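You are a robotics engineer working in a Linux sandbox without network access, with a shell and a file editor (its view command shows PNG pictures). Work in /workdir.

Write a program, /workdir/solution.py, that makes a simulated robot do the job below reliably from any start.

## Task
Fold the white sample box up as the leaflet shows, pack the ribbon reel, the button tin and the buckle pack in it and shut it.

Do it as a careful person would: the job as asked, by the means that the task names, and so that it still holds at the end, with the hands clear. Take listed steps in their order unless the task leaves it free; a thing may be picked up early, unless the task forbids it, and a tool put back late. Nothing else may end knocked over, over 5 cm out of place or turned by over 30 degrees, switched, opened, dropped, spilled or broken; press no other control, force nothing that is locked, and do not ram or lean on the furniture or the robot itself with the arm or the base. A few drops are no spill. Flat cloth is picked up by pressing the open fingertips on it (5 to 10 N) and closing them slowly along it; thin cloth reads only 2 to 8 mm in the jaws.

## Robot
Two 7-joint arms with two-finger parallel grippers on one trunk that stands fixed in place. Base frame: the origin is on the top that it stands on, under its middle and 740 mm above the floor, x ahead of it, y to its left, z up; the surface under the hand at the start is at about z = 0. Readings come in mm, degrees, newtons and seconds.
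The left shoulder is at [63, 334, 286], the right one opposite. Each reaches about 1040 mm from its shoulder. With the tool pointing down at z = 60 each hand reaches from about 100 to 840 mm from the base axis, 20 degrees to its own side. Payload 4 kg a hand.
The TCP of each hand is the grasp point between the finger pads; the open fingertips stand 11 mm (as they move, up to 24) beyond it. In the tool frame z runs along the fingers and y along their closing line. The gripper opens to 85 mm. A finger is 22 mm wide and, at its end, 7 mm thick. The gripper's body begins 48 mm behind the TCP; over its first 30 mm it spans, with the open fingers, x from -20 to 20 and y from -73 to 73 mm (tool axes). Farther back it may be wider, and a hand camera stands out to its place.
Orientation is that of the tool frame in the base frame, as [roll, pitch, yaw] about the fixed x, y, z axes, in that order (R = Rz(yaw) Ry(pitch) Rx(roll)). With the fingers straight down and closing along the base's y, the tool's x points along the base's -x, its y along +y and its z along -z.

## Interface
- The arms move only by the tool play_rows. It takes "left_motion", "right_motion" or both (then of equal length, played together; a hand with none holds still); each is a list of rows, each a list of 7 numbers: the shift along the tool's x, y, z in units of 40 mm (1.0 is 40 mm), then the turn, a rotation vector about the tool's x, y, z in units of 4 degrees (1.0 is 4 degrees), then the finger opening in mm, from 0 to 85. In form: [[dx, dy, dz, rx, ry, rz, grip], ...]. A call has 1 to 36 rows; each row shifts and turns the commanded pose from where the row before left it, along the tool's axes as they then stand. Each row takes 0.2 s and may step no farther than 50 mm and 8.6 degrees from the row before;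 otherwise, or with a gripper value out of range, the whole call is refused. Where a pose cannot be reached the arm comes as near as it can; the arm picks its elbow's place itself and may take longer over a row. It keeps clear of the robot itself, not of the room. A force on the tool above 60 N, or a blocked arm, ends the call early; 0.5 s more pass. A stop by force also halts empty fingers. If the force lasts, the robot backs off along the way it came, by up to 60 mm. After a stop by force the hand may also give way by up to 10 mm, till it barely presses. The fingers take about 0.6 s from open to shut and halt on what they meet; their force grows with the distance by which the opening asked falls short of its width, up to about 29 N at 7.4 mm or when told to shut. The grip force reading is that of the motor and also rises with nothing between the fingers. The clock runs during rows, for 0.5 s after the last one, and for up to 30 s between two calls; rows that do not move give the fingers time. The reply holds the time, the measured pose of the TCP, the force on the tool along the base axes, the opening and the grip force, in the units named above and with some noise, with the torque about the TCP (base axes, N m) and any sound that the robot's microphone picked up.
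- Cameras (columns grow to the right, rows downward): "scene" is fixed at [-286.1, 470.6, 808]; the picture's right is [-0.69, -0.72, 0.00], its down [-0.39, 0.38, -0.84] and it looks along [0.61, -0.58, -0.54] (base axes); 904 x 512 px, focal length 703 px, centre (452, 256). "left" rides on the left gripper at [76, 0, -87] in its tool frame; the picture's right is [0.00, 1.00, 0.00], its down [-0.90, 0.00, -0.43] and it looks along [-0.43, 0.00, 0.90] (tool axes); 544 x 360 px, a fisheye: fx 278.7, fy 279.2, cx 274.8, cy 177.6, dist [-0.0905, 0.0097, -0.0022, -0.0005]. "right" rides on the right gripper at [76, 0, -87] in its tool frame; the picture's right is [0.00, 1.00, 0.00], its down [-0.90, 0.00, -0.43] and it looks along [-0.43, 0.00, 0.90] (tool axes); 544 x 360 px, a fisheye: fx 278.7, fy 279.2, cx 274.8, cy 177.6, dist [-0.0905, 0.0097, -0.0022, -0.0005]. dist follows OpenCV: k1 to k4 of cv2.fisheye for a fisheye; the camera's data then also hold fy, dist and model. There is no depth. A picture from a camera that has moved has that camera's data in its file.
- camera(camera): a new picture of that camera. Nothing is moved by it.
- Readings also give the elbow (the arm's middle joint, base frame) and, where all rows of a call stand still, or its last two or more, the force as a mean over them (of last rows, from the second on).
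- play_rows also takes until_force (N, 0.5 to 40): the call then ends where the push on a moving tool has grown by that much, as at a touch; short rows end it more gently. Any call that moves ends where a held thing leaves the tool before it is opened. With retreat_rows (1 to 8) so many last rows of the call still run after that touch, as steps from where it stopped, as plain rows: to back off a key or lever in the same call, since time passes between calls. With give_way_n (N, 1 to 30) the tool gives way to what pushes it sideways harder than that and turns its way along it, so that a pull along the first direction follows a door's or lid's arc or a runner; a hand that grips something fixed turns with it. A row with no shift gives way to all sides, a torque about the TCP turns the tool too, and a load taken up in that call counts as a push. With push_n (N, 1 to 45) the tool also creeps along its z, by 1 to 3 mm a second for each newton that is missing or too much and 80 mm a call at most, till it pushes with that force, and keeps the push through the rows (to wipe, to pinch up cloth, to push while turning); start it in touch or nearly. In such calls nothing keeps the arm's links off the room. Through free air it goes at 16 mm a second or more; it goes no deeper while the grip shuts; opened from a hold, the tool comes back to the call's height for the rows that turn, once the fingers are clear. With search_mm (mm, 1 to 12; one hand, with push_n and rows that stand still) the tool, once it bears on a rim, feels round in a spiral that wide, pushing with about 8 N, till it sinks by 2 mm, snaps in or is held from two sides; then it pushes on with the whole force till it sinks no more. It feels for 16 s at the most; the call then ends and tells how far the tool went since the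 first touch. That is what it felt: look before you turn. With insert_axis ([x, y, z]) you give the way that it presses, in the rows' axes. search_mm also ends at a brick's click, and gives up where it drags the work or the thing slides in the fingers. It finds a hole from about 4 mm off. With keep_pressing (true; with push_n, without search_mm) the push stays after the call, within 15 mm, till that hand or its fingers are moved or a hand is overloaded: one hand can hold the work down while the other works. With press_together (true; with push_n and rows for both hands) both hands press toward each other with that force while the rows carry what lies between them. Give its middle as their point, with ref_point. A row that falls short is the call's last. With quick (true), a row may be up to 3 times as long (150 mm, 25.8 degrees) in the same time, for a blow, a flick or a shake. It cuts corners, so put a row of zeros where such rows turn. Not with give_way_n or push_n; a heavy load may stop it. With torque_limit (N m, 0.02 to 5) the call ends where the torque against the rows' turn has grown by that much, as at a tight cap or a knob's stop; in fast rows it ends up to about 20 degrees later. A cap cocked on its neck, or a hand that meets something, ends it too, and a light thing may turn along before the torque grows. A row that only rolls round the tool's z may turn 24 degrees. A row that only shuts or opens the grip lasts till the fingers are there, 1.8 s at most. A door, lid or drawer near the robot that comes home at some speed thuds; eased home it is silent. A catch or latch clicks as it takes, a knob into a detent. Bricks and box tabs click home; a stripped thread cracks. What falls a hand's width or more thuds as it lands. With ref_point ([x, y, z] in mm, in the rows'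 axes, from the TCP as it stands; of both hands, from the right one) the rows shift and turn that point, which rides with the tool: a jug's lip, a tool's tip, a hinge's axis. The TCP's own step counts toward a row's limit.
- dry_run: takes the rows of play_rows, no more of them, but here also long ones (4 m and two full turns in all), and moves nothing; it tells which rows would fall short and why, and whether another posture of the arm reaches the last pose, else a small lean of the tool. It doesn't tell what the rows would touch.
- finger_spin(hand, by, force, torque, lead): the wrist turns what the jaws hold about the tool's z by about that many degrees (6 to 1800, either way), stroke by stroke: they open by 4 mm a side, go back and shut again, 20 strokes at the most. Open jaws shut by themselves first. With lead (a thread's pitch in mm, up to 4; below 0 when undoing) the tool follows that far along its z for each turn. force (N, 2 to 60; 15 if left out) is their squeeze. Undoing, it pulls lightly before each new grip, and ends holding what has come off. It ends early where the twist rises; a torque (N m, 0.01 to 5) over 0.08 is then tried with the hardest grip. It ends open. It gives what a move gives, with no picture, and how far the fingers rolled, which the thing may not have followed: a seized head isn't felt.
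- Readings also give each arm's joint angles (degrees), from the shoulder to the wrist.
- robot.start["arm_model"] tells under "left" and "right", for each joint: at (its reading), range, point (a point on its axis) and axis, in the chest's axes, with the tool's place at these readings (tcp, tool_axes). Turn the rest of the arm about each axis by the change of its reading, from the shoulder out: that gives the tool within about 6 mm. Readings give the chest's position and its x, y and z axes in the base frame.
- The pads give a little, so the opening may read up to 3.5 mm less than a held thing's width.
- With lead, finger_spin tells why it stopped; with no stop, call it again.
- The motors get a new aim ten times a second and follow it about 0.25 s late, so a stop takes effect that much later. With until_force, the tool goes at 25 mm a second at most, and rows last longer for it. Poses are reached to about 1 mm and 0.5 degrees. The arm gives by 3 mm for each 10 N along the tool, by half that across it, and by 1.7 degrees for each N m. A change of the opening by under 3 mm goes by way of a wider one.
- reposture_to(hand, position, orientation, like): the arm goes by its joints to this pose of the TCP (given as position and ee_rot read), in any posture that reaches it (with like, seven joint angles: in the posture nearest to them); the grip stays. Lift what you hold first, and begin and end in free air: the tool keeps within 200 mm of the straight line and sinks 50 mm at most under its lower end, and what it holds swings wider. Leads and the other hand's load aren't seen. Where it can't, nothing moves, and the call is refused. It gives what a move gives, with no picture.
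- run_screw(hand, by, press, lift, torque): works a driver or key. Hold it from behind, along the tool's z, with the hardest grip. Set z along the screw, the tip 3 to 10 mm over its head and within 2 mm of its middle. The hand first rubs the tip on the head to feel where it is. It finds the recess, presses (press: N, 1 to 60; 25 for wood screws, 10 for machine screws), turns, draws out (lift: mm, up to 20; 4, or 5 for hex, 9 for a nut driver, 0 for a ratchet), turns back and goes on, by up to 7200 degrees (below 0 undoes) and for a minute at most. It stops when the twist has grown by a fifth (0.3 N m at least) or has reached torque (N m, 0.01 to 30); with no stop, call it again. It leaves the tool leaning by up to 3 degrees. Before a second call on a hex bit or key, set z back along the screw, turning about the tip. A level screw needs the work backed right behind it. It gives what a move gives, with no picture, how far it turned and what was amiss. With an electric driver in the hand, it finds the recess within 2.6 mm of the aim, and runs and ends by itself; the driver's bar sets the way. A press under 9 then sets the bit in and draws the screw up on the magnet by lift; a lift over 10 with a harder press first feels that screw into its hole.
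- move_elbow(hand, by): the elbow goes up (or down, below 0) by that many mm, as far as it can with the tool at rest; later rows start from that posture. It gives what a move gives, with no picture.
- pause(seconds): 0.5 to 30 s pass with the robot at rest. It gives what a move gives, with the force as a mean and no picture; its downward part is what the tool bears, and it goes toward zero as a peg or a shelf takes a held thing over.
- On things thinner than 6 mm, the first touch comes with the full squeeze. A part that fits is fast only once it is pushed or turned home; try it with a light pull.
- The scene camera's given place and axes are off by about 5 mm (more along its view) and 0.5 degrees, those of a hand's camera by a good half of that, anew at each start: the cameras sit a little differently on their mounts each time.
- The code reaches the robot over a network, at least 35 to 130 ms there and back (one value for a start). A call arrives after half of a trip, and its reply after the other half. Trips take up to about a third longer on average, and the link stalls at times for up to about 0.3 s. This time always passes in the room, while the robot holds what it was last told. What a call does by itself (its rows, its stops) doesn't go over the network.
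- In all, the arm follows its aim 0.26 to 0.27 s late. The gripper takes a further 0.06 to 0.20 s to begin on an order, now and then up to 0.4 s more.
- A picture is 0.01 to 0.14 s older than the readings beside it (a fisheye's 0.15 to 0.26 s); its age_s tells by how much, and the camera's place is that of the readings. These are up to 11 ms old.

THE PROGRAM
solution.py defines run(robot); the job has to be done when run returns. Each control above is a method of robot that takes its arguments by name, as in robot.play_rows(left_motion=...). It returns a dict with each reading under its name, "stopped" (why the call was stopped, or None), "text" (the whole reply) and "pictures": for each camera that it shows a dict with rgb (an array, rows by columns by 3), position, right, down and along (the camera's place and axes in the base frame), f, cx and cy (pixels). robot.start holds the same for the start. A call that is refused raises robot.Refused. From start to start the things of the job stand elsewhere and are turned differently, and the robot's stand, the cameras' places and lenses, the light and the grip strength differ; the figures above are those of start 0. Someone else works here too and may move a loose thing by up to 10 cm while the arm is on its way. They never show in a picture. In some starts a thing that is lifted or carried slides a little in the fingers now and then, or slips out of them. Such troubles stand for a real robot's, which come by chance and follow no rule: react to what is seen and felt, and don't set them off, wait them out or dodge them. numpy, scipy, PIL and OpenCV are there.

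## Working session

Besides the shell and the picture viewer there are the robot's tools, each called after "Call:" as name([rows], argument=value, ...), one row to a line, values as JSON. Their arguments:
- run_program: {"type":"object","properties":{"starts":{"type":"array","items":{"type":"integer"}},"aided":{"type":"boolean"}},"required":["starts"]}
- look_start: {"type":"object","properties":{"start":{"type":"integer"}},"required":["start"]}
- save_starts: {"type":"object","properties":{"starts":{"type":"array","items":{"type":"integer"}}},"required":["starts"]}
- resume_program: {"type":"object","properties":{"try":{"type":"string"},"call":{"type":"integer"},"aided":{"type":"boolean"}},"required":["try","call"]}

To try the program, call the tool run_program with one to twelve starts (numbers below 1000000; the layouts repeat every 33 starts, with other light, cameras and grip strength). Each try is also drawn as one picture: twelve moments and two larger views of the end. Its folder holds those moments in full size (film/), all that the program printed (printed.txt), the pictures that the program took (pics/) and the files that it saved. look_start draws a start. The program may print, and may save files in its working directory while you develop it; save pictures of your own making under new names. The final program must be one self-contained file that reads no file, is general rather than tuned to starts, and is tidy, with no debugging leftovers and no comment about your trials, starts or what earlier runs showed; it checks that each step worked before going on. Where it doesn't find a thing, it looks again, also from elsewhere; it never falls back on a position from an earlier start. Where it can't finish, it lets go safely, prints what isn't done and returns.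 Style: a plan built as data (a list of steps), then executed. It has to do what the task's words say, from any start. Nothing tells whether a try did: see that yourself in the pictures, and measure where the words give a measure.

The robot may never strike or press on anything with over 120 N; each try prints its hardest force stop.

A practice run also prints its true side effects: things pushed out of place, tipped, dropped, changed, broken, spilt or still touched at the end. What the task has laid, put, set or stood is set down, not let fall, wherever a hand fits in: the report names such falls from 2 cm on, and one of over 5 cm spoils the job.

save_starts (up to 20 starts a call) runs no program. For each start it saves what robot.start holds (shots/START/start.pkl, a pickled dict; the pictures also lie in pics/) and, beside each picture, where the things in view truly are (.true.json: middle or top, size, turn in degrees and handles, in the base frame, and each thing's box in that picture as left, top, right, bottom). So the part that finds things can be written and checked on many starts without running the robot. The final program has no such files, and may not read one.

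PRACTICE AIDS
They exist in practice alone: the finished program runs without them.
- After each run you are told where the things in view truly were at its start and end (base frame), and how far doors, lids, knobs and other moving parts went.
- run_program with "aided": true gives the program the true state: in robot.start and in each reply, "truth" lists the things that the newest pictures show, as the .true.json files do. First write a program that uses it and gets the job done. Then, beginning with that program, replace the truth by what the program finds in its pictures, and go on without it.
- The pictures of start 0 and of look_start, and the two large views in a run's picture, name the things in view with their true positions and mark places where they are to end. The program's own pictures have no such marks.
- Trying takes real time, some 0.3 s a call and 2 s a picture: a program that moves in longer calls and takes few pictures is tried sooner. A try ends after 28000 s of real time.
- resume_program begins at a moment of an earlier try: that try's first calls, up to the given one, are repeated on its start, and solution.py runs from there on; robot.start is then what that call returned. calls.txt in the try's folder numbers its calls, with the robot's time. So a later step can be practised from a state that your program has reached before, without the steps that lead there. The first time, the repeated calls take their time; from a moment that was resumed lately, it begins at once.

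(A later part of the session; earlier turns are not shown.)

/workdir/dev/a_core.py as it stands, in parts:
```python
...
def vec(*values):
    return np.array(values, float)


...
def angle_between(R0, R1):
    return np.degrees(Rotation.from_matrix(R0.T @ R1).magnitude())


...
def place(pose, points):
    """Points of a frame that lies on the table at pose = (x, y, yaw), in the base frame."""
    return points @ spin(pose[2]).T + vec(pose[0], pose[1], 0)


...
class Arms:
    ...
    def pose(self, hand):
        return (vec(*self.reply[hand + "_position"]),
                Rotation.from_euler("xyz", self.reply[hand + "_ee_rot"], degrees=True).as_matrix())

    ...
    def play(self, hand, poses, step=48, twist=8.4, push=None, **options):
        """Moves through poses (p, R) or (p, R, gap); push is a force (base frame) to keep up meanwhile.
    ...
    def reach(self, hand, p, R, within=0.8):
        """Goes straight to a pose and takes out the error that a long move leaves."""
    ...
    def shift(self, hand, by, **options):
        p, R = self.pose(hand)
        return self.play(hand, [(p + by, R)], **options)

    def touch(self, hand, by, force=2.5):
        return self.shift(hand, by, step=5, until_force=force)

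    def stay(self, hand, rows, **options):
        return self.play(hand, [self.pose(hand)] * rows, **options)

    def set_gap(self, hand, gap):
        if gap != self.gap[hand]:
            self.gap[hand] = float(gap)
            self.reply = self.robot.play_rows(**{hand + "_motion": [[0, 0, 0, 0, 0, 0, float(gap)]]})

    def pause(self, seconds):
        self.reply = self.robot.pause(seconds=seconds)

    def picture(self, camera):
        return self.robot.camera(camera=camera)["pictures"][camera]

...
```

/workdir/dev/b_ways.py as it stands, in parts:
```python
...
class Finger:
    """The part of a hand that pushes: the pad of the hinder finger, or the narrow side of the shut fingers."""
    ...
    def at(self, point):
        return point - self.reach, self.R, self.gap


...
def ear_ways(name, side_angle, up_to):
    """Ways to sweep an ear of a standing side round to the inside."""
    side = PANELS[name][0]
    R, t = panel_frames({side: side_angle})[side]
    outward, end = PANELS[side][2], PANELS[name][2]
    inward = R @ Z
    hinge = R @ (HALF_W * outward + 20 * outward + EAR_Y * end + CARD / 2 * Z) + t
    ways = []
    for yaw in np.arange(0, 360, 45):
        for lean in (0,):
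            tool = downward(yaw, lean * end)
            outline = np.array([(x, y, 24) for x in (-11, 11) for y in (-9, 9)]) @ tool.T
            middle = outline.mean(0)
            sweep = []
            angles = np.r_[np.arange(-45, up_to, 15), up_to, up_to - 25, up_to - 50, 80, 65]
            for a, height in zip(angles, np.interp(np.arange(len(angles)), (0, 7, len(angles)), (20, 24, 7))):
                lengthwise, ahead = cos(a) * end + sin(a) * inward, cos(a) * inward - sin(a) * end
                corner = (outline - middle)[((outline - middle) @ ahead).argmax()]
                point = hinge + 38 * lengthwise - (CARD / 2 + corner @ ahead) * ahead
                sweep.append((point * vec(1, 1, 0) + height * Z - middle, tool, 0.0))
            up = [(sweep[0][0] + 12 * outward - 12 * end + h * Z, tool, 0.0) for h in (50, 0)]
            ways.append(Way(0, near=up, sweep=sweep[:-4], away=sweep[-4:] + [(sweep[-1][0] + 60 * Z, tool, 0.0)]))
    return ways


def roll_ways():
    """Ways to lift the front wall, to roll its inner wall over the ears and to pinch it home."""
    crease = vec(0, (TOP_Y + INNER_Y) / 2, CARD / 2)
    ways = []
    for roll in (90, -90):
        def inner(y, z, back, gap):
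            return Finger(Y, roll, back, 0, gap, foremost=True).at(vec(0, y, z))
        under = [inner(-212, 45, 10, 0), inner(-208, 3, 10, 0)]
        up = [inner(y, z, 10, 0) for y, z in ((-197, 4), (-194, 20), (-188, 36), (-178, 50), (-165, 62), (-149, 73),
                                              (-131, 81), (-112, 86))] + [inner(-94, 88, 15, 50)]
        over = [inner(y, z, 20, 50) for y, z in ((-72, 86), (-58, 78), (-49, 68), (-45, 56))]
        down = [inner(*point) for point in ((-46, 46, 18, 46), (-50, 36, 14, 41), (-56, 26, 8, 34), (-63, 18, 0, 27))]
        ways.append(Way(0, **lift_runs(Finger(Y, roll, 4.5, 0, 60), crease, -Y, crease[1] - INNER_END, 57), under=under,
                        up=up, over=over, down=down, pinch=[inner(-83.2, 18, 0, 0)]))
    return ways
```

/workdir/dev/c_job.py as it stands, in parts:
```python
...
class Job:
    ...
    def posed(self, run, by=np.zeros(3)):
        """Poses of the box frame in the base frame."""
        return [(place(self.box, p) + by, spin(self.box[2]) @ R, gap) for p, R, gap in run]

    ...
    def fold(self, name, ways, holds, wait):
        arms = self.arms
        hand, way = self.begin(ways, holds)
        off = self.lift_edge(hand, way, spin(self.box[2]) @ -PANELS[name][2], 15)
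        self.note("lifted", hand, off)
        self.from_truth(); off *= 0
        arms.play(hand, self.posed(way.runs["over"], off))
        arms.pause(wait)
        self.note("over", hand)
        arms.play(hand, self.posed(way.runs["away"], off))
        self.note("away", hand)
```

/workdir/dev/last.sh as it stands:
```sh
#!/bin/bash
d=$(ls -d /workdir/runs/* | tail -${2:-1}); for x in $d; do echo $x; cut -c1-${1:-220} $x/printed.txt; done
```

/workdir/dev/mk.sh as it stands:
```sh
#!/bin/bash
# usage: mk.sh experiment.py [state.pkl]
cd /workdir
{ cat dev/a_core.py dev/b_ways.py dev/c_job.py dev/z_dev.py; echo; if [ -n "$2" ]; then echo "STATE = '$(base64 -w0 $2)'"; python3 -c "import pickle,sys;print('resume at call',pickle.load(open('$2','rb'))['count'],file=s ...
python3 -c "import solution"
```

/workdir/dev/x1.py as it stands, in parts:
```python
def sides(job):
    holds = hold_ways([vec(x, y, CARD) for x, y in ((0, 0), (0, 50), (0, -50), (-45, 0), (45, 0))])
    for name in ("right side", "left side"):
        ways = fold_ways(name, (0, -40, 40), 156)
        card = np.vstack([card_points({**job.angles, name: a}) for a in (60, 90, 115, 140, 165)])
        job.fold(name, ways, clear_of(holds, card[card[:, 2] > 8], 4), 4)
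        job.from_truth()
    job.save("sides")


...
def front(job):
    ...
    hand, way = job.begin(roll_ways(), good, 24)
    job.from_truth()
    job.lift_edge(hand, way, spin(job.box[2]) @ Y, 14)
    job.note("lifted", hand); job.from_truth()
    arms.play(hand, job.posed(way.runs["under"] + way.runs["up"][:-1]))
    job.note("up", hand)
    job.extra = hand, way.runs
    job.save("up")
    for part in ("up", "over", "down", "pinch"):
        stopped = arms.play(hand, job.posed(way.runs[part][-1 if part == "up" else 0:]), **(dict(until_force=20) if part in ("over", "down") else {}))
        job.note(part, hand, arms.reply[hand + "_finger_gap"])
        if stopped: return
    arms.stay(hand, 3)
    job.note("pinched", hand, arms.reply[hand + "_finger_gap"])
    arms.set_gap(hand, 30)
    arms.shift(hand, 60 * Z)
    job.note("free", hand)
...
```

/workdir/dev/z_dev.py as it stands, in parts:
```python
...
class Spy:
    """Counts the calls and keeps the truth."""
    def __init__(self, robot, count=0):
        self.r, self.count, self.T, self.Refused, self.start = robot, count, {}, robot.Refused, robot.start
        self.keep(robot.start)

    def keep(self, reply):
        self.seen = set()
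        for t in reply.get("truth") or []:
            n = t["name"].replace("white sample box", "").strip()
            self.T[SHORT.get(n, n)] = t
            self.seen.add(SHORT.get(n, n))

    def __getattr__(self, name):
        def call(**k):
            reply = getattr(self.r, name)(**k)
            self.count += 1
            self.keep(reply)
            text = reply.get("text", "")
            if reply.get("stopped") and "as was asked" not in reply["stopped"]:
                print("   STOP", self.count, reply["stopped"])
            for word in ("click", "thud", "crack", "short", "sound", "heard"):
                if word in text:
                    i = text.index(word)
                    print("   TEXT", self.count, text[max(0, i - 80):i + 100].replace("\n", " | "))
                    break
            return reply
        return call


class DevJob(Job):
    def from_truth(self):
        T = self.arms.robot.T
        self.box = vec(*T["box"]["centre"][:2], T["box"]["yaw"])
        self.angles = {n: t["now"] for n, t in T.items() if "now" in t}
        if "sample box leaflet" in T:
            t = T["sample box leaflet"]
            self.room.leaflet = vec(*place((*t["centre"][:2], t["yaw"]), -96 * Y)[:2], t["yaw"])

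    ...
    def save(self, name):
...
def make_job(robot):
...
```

View /workdir/runs/029_start28/pics/120_right.png

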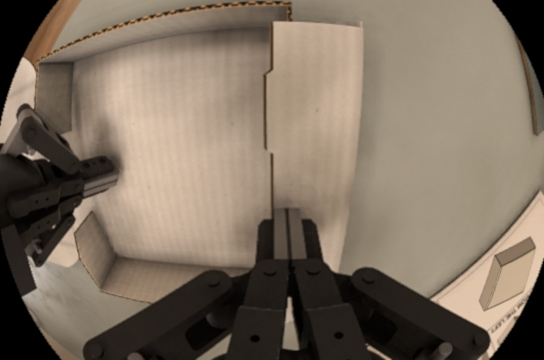

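View /workdir/runs/029_start28/pics/119_left.png

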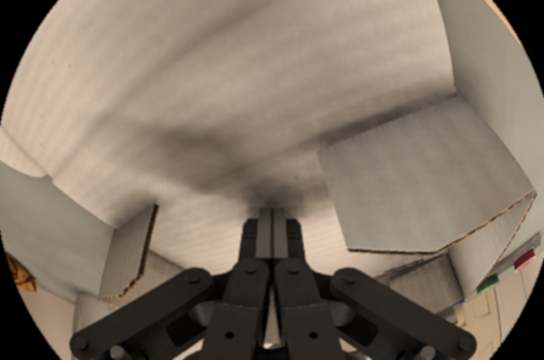

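```bash
cd /workdir; python3 - <<'EOF'
p='dev/z_dev.py'; s=open(p).read()
s=s.replace('''            for word in (''','''            for k in reply:
                if k not in Spy.known and k not in self.start: Spy.known.add(k); print("   KEY", self.count, k, str(reply[k])[:100])
            for word in (''').replace('''    """Counts the calls and keeps the truth."""
''','''    """Counts the calls and keeps the truth."""
    known = set()
''')
open(p,'w').write(s)
EOF
cat > dev/x2.py <<'EOF'
def run(robot):
    job = make_job(robot); job.from_truth(); arms = job.arms
    hand, runs = job.extra
    roll = 90 if angle_between(runs["pinch"][0][1], Finger(Y, 90).R) < 10 else -90
    def inner(y, z, back, gap):
        return Finger(Y, roll, back, 0, gap, foremost=True).at(vec(0, y, z))
    def note(s): job.note(s, hand, arms.reply[hand + "_finger_gap"], arms.reply[hand + "_grip_force"])
    arms.play(hand, job.posed(runs["up"][-1:] + runs["over"] + runs["down"][:3])); note("down")
    for pt in ((-61, 16, 2, 29), (-64, 9, 0, 26), (-70, 8, 0, 20), (-76, 8, 0, 13), (-83.2, 8, 0, 0)):
        arms.play(hand, job.posed([inner(*pt)])); note(f"{pt}")
    arms.stay(hand, 5); note("pinched")
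    print(arms.reply["text"])
    arms.shift(hand, -2 * Z); note("lower")
    arms.set_gap(hand, 30)
    arms.shift(hand, 65 * Z)
    note("free")
    job.save("front")
    p, R = arms.pose(hand)
    arms.set_gap(hand, 0)
    arms.reach(hand, place(job.box, vec(0, -82, 24 + 62)), R)
    arms.touch(hand, -15 * Z, 3)
    note("top")
    for f in (10, 20, 30, 45):
        arms.stay(hand, 8, push=-f * Z)
        note(f"press {f}")
    arms.shift(hand, 30 * Z)
    note("free")
    job.save("pressed")
    arms.picture("left"); arms.picture("right"); arms.picture("scene")
EOF
dev/mk.sh x2.py runs/029_start28/state_up.pkl
```

```text
resume at call 77
```

Call:
resume_program(try="029_start28", call=77, aided=true)

```text
start 28: the program ran to its end; ended at 205 s after 22 calls; force stops 0; side effects: trim box is still touched; trim box inner is still touched; picture: runs/030_start28/film.png
truly, at the start (base frame, mm): white sample box middle [499.0, -244.0, 2.0], turned 6.0 degrees; ribbon reel middle [788.0, -525.0, 19.0], turned 122.0 degrees; white sample box inside top [499.0, -243.0, 3.0], turned 6.0 degrees; button tin middle [716.0, -570.0, 18.0], turned 122.0 degrees; buckle pack middle [633.0, -622.0, 18.0], turned 122.0 degrees; white sample box left lid wing middle [364.0, -35.0, 2.0], turned to 0.0 degrees (shut 90.0, open 0.0); white sample box lid middle [476.0, -26.0, 2.0], turned to -0.0 degrees (shut 90.0, open 0.0); white sample box left back ear middle [366.0, -146.0, 2.0], turned to 0.0 degrees (shut 90.0, open 0.0); white sample box lid flap middle [465.0, 76.0, 2.0], turned to 0.0 degrees (shut 90.0, open 0.0); white sample box back wall middle [487.0, -133.0, 2.0], turned to -0.0 degrees (shut 90.0, open 0.0); sample box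 leaflet middle [278.0, -593.0, 133.0], turned 136.0 degrees; white sample box right lid wing middle [587.0, -11.0, 2.0], turned to 0.0 degrees (shut 90.0, open 0.0); white sample box left front ear middle [389.0, -369.0, 2.0], turned to -0.0 degrees (shut 90.0, open 0.0); white sample box inner wall middle [517.0, -413.0, 2.0], turned to -0.0 degrees (shut 90.0, open 0.0); white sample box left side middle [377.0, -257.0, 2.0], turned to -0.0 degrees (shut 90.0, open 0.0); white sample box wall top middle [514.0, -385.0, 2.0], turned to -0.0 degrees (shut 90.0, open 0.0)
truly, at the end (base frame, mm): white sample box middle [499.0, -247.0, 1.0], turned 4.0 degrees; ribbon reel middle [788.0, -525.0, 19.0], turned 122.0 degrees; white sample box inside top [499.0, -245.0, 3.0], turned 4.0 degrees; button tin middle [716.0, -570.0, 18.0], turned 122.0 degrees; buckle pack middle [633.0, -622.0, 18.0], turned 122.0 degrees; white sample box inner wall middle [506.0, -344.0, 53.0], turned to 83.1 degrees (shut 90.0, open 0.0); white sample box wall top middle [508.0, -367.0, 43.0], turned to 32.6 degrees (shut 90.0, open 0.0); white sample box back wall middle [491.0, -135.0, 2.0], turned to 0.2 degrees (shut 90.0, open 0.0); white sample box right back ear middle [564.0, -157.0, 30.0], turned to 86.5 degrees (shut 90.0, open 0.0); white sample box front wall middle [506.0, -350.0, 21.0], turned to 48.7 degrees (shut 90.0, open 0.0); white sample box left back ear middle [424.0, -163.0, 28.0], turned to 79.1 degrees (shut 90.0, open 0.0); white sample box right front ear middle [575.0, -326.0, 30.0], turned to 87.7 degrees (shut 90.0, open 0.0); white sample box left front ear middle [437.0, -337.0, 28.0], turned to 85.7 degrees (shut 90.0, open 0.0); white sample box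 right side middle [598.0, -240.0, 27.0], turned to 83.3 degrees (shut 90.0, open 0.0); white sample box left side middle [402.0, -254.0, 27.0], turned to 88.3 degrees (shut 90.0, open 0.0); white sample box lid middle [483.0, -28.0, 2.0], turned to -0.2 degrees (shut 90.0, open 0.0)
truly, parts that move: white sample box left lid wing turns from 90 (shut) to 0 (open) degrees: 0 at the start, 0 to 0 on the way, 0 at the end; white sample box lid turns from 90 (shut) to 0 (open) degrees: -0 at the start, -0.3 to -0 on the way, -0.2 at the end; white sample box left back ear turns from 90 (shut) to 0 (open) degrees: 0 at the start, -55.4 to 140.4 on the way, 79.1 at the end; white sample box lid flap turns from 90 (shut) to 0 (open) degrees: 0 at the start, 0 to 0 on the way, 0 at the end; white sample box back wall turns from 90 (shut) to 0 (open) degrees: -0 at the start, -0 to 0.3 on the way, 0.2 at the end; white sample box right lid wing turns from 90 (shut) to 0 (open) degrees: 0 at the start, 0 to 0 on the way, -0 at the end; white sample box left front ear turns from 90 (shut) to 0 (open) degrees: -0 at the start, -55.4 to 147.2 on the way, 85.7 at the end; white sample box inner wall turns from 90 (shut) to 0 (open) degrees: -0 at the start, -0 to 122.5 on the way, 83.1 at the end
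, 20.5, 61.8, -50.1, 60.7, -74.7]
left_elbow: [316.6, 56.0, 476.2]
right_position: [505.9, -330.0, 27.3]
right_ee_rot: [179.4, 0.5, 4.5]
right_contact_force: [4.5, -0.8, -1.6]
right_mean force: [4.14, -0.01, -1.01]
right_moment: [-0.06, -0.32, -0.26]
right_finger_gap: 9.5
right_grip_force: 24.1
right_joint angles: [6.8, 41.5, 9.6, 106.1, -10.3, 33.6, 13.6]
right_elbow: [337.8, -299.6, 596.5]
right joints allow a turn about the tool's z of: [230.0, -230.0]
chest position: [-0.1, -0.1, 285.8]
chest axes: [[1.0, 0.0, 0.0004], [0.0, 1.0, -0.0001], [-0.0004, 0.0001, 1.0]]
[85 t187] lower right tcp[ -2.7 -87.1  27.3] F[ 4.6 -0.8  0.6] H[-1.2  0.3 22.8] 9.5 24.3 | [498.0, -247.0, 1.0] 4.0 0 lbe=79 lfe=90 inner=121 ls=88 top=59 rbe=87 rs=88 front=90 rfe=90
[87 t190] free right tcp[ -4.3 -87.7  91.2] F[ 0.8 -0.8 -0.7] H[-1.9 -0.9 24.1] 30.0 0.0 | [499.0, -247.0, 1.0] 4.0 0 lbe=79 lfe=86 inner=70 ls=88 top=31 rbe=86 rs=83 front=51 rfe=87
=== saved front at call 87
   STOP 89 stopped in row 1 (right hand): the held thing left the tool; the commanded pose is now the measured one
   KEY 89 stopped in row 1 (right hand) the held thing left the tool; the commanded pose is now the measured one
   KEY 91 stopped in row 2 (right hand) the force on the tool changed by as much as was asked; the commanded pose now lies on the row's line
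[91 t195] top right tcp[ -0.9 -82.   85.4] F[ 0.1 -0.7  1.4] H[-1.7 -1.3 22.9] 0.0 30.2 | [499.0, -247.0, 1.0] 4.0 0 lbe=79 lfe=85 inner=81 ls=87 top=35 rbe=86 rs=83 front=47 rfe=87
[92 t197] press 10 right tcp[  0.3 -80.8  80.3] F[-1.6  2.   8.8] H[-1.  -1.  23.3] 0.0 30.0 | [499.0, -247.0, 1.0] 4.0 0 lbe=79 lfe=86 inner=86 ls=89 top=35 rbe=86 rs=88 front=48 rfe=91
[93 t200] press 20 right tcp[  0.6 -80.8  78. ] F[-4.3  2.1 19.4] H[-1.6 -1.7 23.2] 0.0 28.5 | [499.0, -247.0, 1.0] 4.0 0 lbe=79 lfe=88 inner=88 ls=90 top=35 rbe=86 rs=90 front=48 rfe=92
[94 t202] press 30 right tcp[  0.6 -80.8  77.8] F[-6.4  0.8 28.4] H[-0.5 -1.2 22.4] 0.0 28.7 | [499.0, -247.0, 1.0] 4.0 0 lbe=79 lfe=88 inner=88 ls=91 top=35 rbe=86 rs=90 front=48 rfe=93
[95 t204] press 45 right tcp[  0.7 -80.6  77.5] F[-12.9   0.9  45.1] H[-2.  -0.5 23.9] 0.0 29.1 | [499.0, -247.0, 1.0] 4.0 0 lbe=79 lfe=92 inner=90 ls=91 top=33 rbe=86 rs=90 front=49 rfe=96
[96 t205] free right tcp[  0.9 -82.3  84.9] F[ 0.1 -0.2  0.1] H[-0.4  0.7 24.6] 0.0 29.6 | [499.0, -247.0, 1.0] 4.0 0 lbe=79 lfe=86 inner=83 ls=88 top=33 rbe=86 rs=83 front=49 rfe=88
=== saved pressed at call 96
   KEY 97 taken
```

```bash
cd /workdir; dev/last.sh | head -42
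```

```text
/workdir/runs/030_start28
[78 t178] down right tcp[  0.4 -74.7  60.1] F[-6.4 -0.1 27.5] H[-3.9  5.9 24.5] 36.7 15.3 | [501.0, -243.0, 1.0] 5.0 0 lbe=79 lfe=90 inner=101 ls=84 top=25 rbe=87 rs=82 front=90 rfe=90
[79 t179] (-61, 16, 2, 29) right tcp[  4.8 -74.2  46.9] F[-5.   5.  39.9] H[-2.   5.8 24.4] 31.2 14.8 | [501.0, -243.0, 1.0] 5.0 0 lbe=79 lfe=90 inner=109 ls=85 top=34 rbe=87 rs=84 front=89 rfe=90
[80 t180] (-64, 9, 0, 26) right tcp[  3.  -75.4  26.1] F[ 4.1  6.8 25.6] H[-1.2  2.7 22.4] 27.9 11.4 | [501.0, -244.0, 1.0] 5.0 0 lbe=79 lfe=90 inner=112 ls=86 top=42 rbe=87 rs=86 front=89 rfe=90
[81 t182] (-70, 8, 0, 20) right tcp[ -0.1 -80.1  26.7] F[ 8.4  7.4 13.6] H[-1.3 -0.1 22.3] 22.1 13.5 | [499.0, -246.0, 1.0] 4.0 0 lbe=79 lfe=90 inner=119 ls=87 top=44 rbe=87 rs=87 front=90 rfe=90
[82 t183] (-76, 8, 0, 13) right tcp[ -2.5 -84.4  27.3] F[7.5 4.5 4.9] H[-1.1 -1.2 22.4] 14.3 9.0 | [498.0, -247.0, 1.0] 4.0 0 lbe=79 lfe=90 inner=122 ls=87 top=50 rbe=87 rs=87 front=90 rfe=90
[83 t184] (-83.2, 8, 0, 0) right tcp[ -2.6 -87.1  27.3] F[ 3.7 -0.6 -1.8] H[-1.6 -0.5 23.3] 9.5 24.2 | [498.0, -247.0, 1.0] 4.0 0 lbe=79 lfe=90 inner=122 ls=88 top=58 rbe=87 rs=88 front=90 rfe=90
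   KEY 84 left_mean force [-1.33, -1.13, 23.14]
   KEY 84 right_mean force [4.14, -0.01, -1.01]
[84 t186] pinched right tcp[ -2.7 -87.1  27.3] F[ 4.4 -1.2 -1.6] H[-1.3 -1.2 23.1] 9.5 24.1 | [498.0, -247.0, 1.0] 4.0 0 lbe=79 lfe=90 inner=121 ls=88 top=59 rbe=87 rs=88 front=90 rfe=90
clock: 186.2
left_position: [501.7, -187.0, 28.5]
left_ee_rot: [178.4, 24.7, 62.6]
left_contact_force: [-1.2, -1.3, 23.1]
left_mean force: [-1.33, -1.13, 23.14]
left_still pressing with: 24
left_moment: [-0.06, 0.01, 0.0]
left_finger_gap: 0.3
left_grip_force: 28.6
left_joint angles: [47.7, 63.0, 20.5, 61.8, -50.1, 60.7, -74.7]
left_elbow: [316.6, 56.0, 476.2]
right_position: [505.9, -330.0, 27.3]
right_ee_rot: [179.4, 0.5, 4.5]
right_contact_force: [4.5, -0.8, -1.6]
right_mean force: [4.14, -0.01, -1.01]
right_moment: [-0.06, -0.32, -0.26]
right_finger_gap: 9.5
right_grip_force: 24.1
right_joint angles: [6.8, 41.5, 9.6, 106.1, -10.3, 33.6, 13.6]
right_elbow: [337.8, -299.6, 596.5]
right joints allow a turn about the tool's z of: [230.0, -230.0]
chest position: [-0.1, -0.1, 285.8]
chest axes: [[1.0, 0.0, 0.0004], [0.0, 1.0, -0.0001], [-0.0004, 0.0001, 1.0]]
[85 t187] lower right tcp[ -2.7 -87.1  27.3] F[ 4.6 -0.8  0.6] H[-1.2  0.3 22.8] 9.5 24.3 | [498.0, -247.0, 1.0] 4.0 0 lbe=79 lfe=90 inner=121 ls=88 top=59 rbe=87 rs=88 front=90 rfe=90
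[87 t190] free right tcp[ -4.3 -87.7  91.2] F[ 0.8 -0.8 -0.7] H[-1.9 -0.9 24.1] 30.0 0.0 | [499.0, -247.0, 1.0] 4.0 0 lbe=79 lfe=86 inner=70 ls=88 top=31 rbe=86 rs=83 front=51 rfe=87
=== saved front at call 87
   STOP 89 stopped in row 1 (right hand): the held thing left the tool; the commanded pose is now the measured one
   KEY 89 stopped in row 1 (right hand) the held thing left the tool; the commanded pose is now the measured one
   KEY 91 stopped in row 2 (right hand) the force on the tool changed by as much as was asked; the commanded pose now lies on the row's line
[91 t195] top right tcp[ -0.9 -82.   85.4] F[ 0.1 -0.7  1.4] H[-1.7 -1.3 22.9] 0.0 30.2 | [499.0, -247.0, 1.0] 4.0 0 lbe=79 lfe=85 inner=81 ls=87 top=35 rbe=86 rs=83 front=47 rfe=87
[92 t197] press 10 right tcp[  0.3 -80.8  80.3] F[-1.6  2.   8.8] H[-1.  -1.  23.3] 0.0 30.0 | [499.0, -247.0, 1.0] 4.0 0 lbe=79 lfe=86 inner=86 ls=89 top=35 rbe=86 rs=88 front=48 rfe=91
[93 t200] press 20 right tcp[  0.6 -80.8  78. ] F[-4.3  2.1 19.4] H[-1.6 -1.7 23.2] 0.0 28.5 | [499.0, -247.0, 1.0] 4.0 0 lbe=79 lfe=88 inner=88 ls=90 top=35 rbe=86 rs=90 front=48 rfe=92
```

```bash
cd /workdir; cat > dev/x2.py <<'EOF'
def run(robot):
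    job = make_job(robot); job.from_truth(); arms = job.arms
    hand, runs = job.extra
    roll = 90 if angle_between(runs["pinch"][0][1], Finger(Y, 90).R) < 10 else -90
    def inner(y, z, back, gap):
        return Finger(Y, roll, back, 0, gap, foremost=True).at(vec(0, y, z))
    def note(s): job.note(s, hand, arms.reply[hand + "_finger_gap"], arms.reply[hand + "_grip_force"])
    arms.play(hand, job.posed(runs["up"][-1:])); note("up")
    arms.play(hand, job.posed(runs["over"] + runs["down"][:3] + [inner(-59, 17, 3, 31), inner(-59, 6, 0, 31)]), until_force=20); note("down")
    arms.play(hand, job.posed([inner(-70, 6, 0, 19), inner(-78, 6, 0, 10), inner(-83.2, 6, 0, 0)])); note("pinch")
    arms.stay(hand, 2); note("pinched")
    arms.set_gap(hand, 12.5); note("loose")
    arms.shift(hand, 14 * Z); note("risen")
    arms.set_gap(hand, 0); note("again")
    for k in range(4):
        arms.shift(hand, -3 * Z); note("lower")
    arms.set_gap(hand, 30); note("open")
    arms.shift(hand, 65 * Z)
    note("free")
    job.save("front")
    arms.picture("right")
EOF
dev/mk.sh x2.py runs/029_start28/state_up.pkl
```

```text
resume at call 77
```

Call:
resume_program(try="029_start28", call=77, aided=true)

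```text
start 28: the program ran to its end; ended at 193 s after 14 calls; force stops 1, the hardest at 72 N; side effects: trim box is still touched; picture: runs/031_start28/film.png
truly, at the start (base frame, mm): white sample box middle [499.0, -244.0, 2.0], turned 6.0 degrees; ribbon reel middle [788.0, -525.0, 19.0], turned 122.0 degrees; white sample box inside top [499.0, -243.0, 3.0], turned 6.0 degrees; button tin middle [716.0, -570.0, 18.0], turned 122.0 degrees; buckle pack middle [633.0, -622.0, 18.0], turned 122.0 degrees; white sample box left lid wing middle [364.0, -35.0, 2.0], turned to 0.0 degrees (shut 90.0, open 0.0); white sample box lid middle [476.0, -26.0, 2.0], turned to -0.0 degrees (shut 90.0, open 0.0); white sample box left back ear middle [366.0, -146.0, 2.0], turned to 0.0 degrees (shut 90.0, open 0.0); white sample box lid flap middle [465.0, 76.0, 2.0], turned to 0.0 degrees (shut 90.0, open 0.0); white sample box back wall middle [487.0, -133.0, 2.0], turned to -0.0 degrees (shut 90.0, open 0.0); sample box leaflet middle [278.0, -593.0, 133.0], turned 136.0 degrees; white sample box right lid wing middle [587.0, -11.0, 2.0], turned to 0.0 degrees (shut 90.0, open 0.0); white sample box left front ear middle [389.0, -369.0, 2.0], turned to -0.0 degrees (shut 90.0, open 0.0); white sample box inner wall middle [517.0, -413.0, 2.0], turned to -0.0 degrees (shut 90.0, open 0.0); white sample box left side middle [377.0, -257.0, 2.0], turned to -0.0 degrees (shut 90.0, open 0.0); white sample box wall top middle [514.0, -385.0, 2.0], turned to -0.0 degrees (shut 90.0, open 0.0)
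truly, at the end (base frame, mm): white sample box middle [500.0, -237.0, 2.0], turned 5.0 degrees; ribbon reel middle [788.0, -525.0, 19.0], turned 122.0 degrees; white sample box inside top [500.0, -236.0, 3.0], turned 5.0 degrees; button tin middle [716.0, -570.0, 18.0], turned 122.0 degrees; buckle pack middle [633.0, -622.0, 18.0], turned 122.0 degrees; white sample box back wall middle [491.0, -125.0, 2.0], turned to 0.1 degrees (shut 90.0, open 0.0); white sample box inner wall middle [509.0, -337.0, 62.0], turned to 72.8 degrees (shut 90.0, open 0.0); white sample box right back ear middle [564.0, -147.0, 30.0], turned to 86.5 degrees (shut 90.0, open 0.0); white sample box left back ear middle [423.0, -155.0, 28.0], turned to 79.1 degrees (shut 90.0, open 0.0); white sample box wall top middle [510.0, -356.0, 45.0], turned to 21.7 degrees (shut 90.0, open 0.0); white sample box right side middle [600.0, -229.0, 27.0], turned to 82.7 degrees (shut 90.0, open 0.0); white sample box front wall middle [509.0, -340.0, 22.0], turned to 51.3 degrees (shut 90.0, open 0.0); white sample box left side middle [403.0, -246.0, 27.0], turned to 87.3 degrees (shut 90.0, open 0.0); white sample box right front ear middle [578.0, -316.0, 31.0], turned to 86.8 degrees (shut 90.0, open 0.0); white sample box left front ear middle [439.0, -329.0, 28.0], turned to 85.2 degrees (shut 90.0, open 0.0); white sample box lid middle [481.0, -19.0, 2.0], turned to -0.1 degrees (shut 90.0, open 0.0)
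truly, parts that move: white sample box left lid wing turns from 90 (shut) to 0 (open) degrees: 0 at the start, 0 to 0 on the way, 0 at the end; white sample box lid turns from 90 (shut) to 0 (open) degrees: -0 at the start, -0.2 to -0 on the way, -0.1 at the end; white sample box left back ear turns from 90 (shut) to 0 (open) degrees: 0 at the start, 0 to 79.2 on the way, 79.1 at the end; white sample box lid flap turns from 90 (shut) to 0 (open) degrees: 0 at the start, 0 to 0 on the way, 0 at the end; white sample box back wall turns from 90 (shut) to 0 (open) degrees: -0 at the start, -0 to 4.5 on the way, 0.1 at the end; white sample box right lid wing turns from 90 (shut) to 0 (open) degrees: 0 at the start, 0 to 0 on the way, 0 at the end; white sample box left front ear turns from 90 (shut) to 0 (open) degrees: -0 at the start, -0 to 93.8 on the way, 85.2 at the end; white sample box inner wall turns from 90 (shut) to 0 (open) degrees: -0 at the start, -0 to 124.9 on the way, 72.8 at the end
n the tool passed its limit at 72 N (the readings are from after the stop); the commanded pose is now the measured one
   KEY 80 stops so far 1, the hardest at 72 N
   KEY 80 stopped in row 3 (right hand) the force on the tool passed its limit at 72 N (the readings are from after the stop); the commanded
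[80 t181] pinch right tcp[  1.5 -75.8  62.4] F[-0.4 -2.   1.6] H[0.  1.7 3.6] 26.2 35.8 | [501.0, -241.0, 2.0] 5.0 0 lbe=79 lfe=90 inner=105 ls=84 top=27 rbe=87 rs=83 front=89 rfe=89
   KEY 81 left_mean force [-0.08, 1.42, 3.5]
   KEY 81 right_mean force [-0.41, -3.26, 4.39]
[81 t183] pinched right tcp[  1.6 -77.7  62.6] F[-1.5 -3.4  4.1] H[0.4 1.9 3.9] 20.7 33.2 | [501.0, -241.0, 2.0] 5.0 0 lbe=79 lfe=90 inner=113 ls=85 top=28 rbe=87 rs=84 front=89 rfe=90
[82 t185] loose right tcp[  1.2 -79.2  62.5] F[-0.6 -3.2  0. ] H[0.1 2.2 3.3] 16.8 20.3 | [501.0, -241.0, 2.0] 5.0 0 lbe=79 lfe=90 inner=117 ls=86 top=33 rbe=87 rs=86 front=90 rfe=90
[83 t186] risen right tcp[  0.4 -76.4  75.6] F[ 1.7 -2.7 -1. ] H[-0.7  3.1  7. ] 15.8 15.0 | [500.0, -241.0, 8.0] 5.0 4 lbe=79 back=4 lfe=90 inner=120 ls=86 top=33 rbe=87 rs=86 front=90 rfe=90
[84 t187] again right tcp[  0.3 -77.2  76.2] F[ 0.2 -4.1  0. ] H[-1.3  2.9  6.8] 12.2 35.4 | [500.0, -241.0, 8.0] 5.0 4 lbe=79 back=4 lfe=90 inner=125 ls=87 top=37 rbe=87 rs=87 front=90 rfe=90
[85 t188] lower right tcp[  0.6 -78.   72.5] F[-0.7 -5.2 -0.5] H[-0.9  3.1  5.8] 11.9 34.0 | [500.0, -240.0, 7.0] 5.0 3 lbe=79 back=3 lfe=90 inner=125 ls=87 top=40 rbe=87 rs=87 front=90 rfe=90
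[86 t189] lower right tcp[  0.5 -77.7  69.7] F[-0.4 -3.8 -1.4] H[-0.1  2.3  5. ] 11.6 32.3 | [500.0, -239.0, 5.0] 5.0 2 lbe=79 back=2 lfe=90 inner=124 ls=87 top=42 rbe=87 rs=87 front=90 rfe=90
[87 t190] lower right tcp[  1.  -77.4  66.7] F[-0.3 -4.  -0.5] H[-0.1  2.3  3.9] 11.4 31.9 | [501.0, -238.0, 4.0] 5.0 1 lbe=79 back=2 lfe=90 inner=124 ls=87 top=43 rbe=87 rs=87 front=90 rfe=90
[88 t190] lower right tcp[  0.9 -77.2  63.7] F[ 0.2 -2.9 -0.6] H[0.  1.2 2.9] 11.0 30.0 | [500.0, -237.0, 2.0] 5.0 0 lbe=79 lfe=90 inner=124 ls=87 top=45 rbe=87 rs=87 front=90 rfe=90
[89 t192] open right tcp[  1.8 -75.4  65.2] F[0.9 1.3 2.2] H[0.5 0.5 3.9] 29.9 0.9 | [500.0, -237.0, 2.0] 5.0 0 lbe=79 lfe=89 inner=101 ls=87 top=28 rbe=87 rs=87 front=85 rfe=89
[90 t193] free right tcp[  1.4 -75.2 128.7] F[ 0.3  0.3 -0.5] H[0.1 1.4 3.8] 29.9 0.0 | [500.0, -237.0, 2.0] 5.0 0 lbe=79 lfe=85 inner=73 ls=87 top=22 rbe=86 rs=83 front=51 rfe=87
=== saved front at call 90
   KEY 91 taken
```

```bash
cd /workdir; dev/last.sh | head -6
```

```text
/workdir/runs/031_start28
[78 t176] up right tcp[  -0.1 -123.9  101.5] F[-0.  -1.4  0.7] H[-3.5  5.4 23.9] 49.9 0.1 | [501.0, -243.0, 1.0] 5.0 0 lbe=79 lfe=87 inner=7 ls=84 top=31 rbe=87 rs=79 front=74 rfe=87
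   KEY 79 stopped in row 7 (right hand) the force on the tool changed by as much as was asked; the commanded pose now lies on the row's line
[79 t180] down right tcp[  1.  -77.1  64.1] F[-2.1 -4.5  6.3] H[-2.9  4.  23.5] 33.1 3.8 | [501.0, -243.0, 1.0] 5.0 0 lbe=79 lfe=94 inner=88 ls=84 top=26 rbe=87 rs=82 front=91 rfe=93
   STOP 80 stopped in row 3 (right hand): the force on the tool passed its limit at 72 N (the readings are from after the stop); the commanded pose is now the measured one
   KEY 80 stops so far 1, the hardest at 72 N
```

```bash
cd /workdir; python3 - <<'EOF'
p='dev/b_ways.py'; s=open(p).read()
a=s.index("            angles = np.r_[np.arange(-45"); b=s.index("                lengthwise, ahead")
s=s[:a]+'''            angles = np.r_[np.arange(-60, up_to, 15), up_to, up_to - 25, up_to - 50, 80, 65]
            heights = np.r_[np.interp(angles[:-4], (0, 75, up_to), (13, 26, 14)), 12, 10, 8, 7]
            for a, height, radius in zip(angles, heights, np.interp(angles, (60, 105), (45, 38))):
'''+s[b:]
s=s.replace("hinge + 38 * lengthwise","hinge + radius * lengthwise")
s=s.replace("sweep[0][0] + 12 * outward - 12 * end + h * Z","sweep[0][0] + 8 * outward - 10 * end + h * Z")
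s=s.replace("((-46, 46, 18, 46), (-50, 36, 14, 41), (-56, 26, 8, 34), (-63, 18, 0, 27))","((-46, 46, 18, 46), (-50, 36, 14, 41), (-56, 26, 8, 34), (-59, 17, 3, 31),\n                                            (-59, 6, 0, 31))")
s=s.replace("pinch=[inner(-83.2, 18, 0, 0)]","pinch=[inner(y, 6, 0, gap) for y, gap in ((-70, 19), (-78, 10), (-83.2, 0))]")
open(p,'w').write(s)
p='dev/c_job.py'; s=open(p).read()
s=s.replace('''        arms.pause(wait)
''','''        arms.play(hand, self.posed(way.runs["over"][-1:], off))
        arms.pause(wait)
''')
open(p,'w').write(s)
p='dev/z_dev.py'; s=open(p).read()
s=s.replace('''if k not in Spy.known and k not in self.start:''','''if k not in Spy.known and k not in self.start and not any(w in k for w in ("mean", "stopped", "taken", "pressing", "stops so")):''')
open(p,'w').write(s)
p='dev/x1.py'; s=open(p).read()
s=s.replace("(0, -40, 40), 156)","(0, -40, 40), 163)")
a=s.index('    for part in ("up", "over"'); b=s.index("def run(")
s=s[:a]+'''    runs = way.runs
    def note(s): job.note(s, hand, arms.reply[hand + "_finger_gap"], arms.reply[hand + "_grip_force"])
    arms.play(hand, job.posed(runs["up"][-1:])); note("up")
    if arms.play(hand, job.posed(runs["over"] + runs["down"]), until_force=20):
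        return note("JAM")
    note("down")
    arms.play(hand, job.posed(runs["pinch"])); note("pinch")
    arms.stay(hand, 2); note("pinched")
    arms.set_gap(hand, 12.5); note("loose")
    arms.shift(hand, 14 * Z); note("risen")
    arms.set_gap(hand, 0); note("again")
    for k in range(4):
        arms.shift(hand, -3 * Z); note("lower")
    arms.set_gap(hand, 30); note("open")
    arms.shift(hand, 65 * Z)
    note("free")
    job.save("front")
    arms.picture(hand)


'''+s[b:]
open(p,'w').write(s)
EOF
dev/mk.sh x1.py
```

```text
(no output)
```

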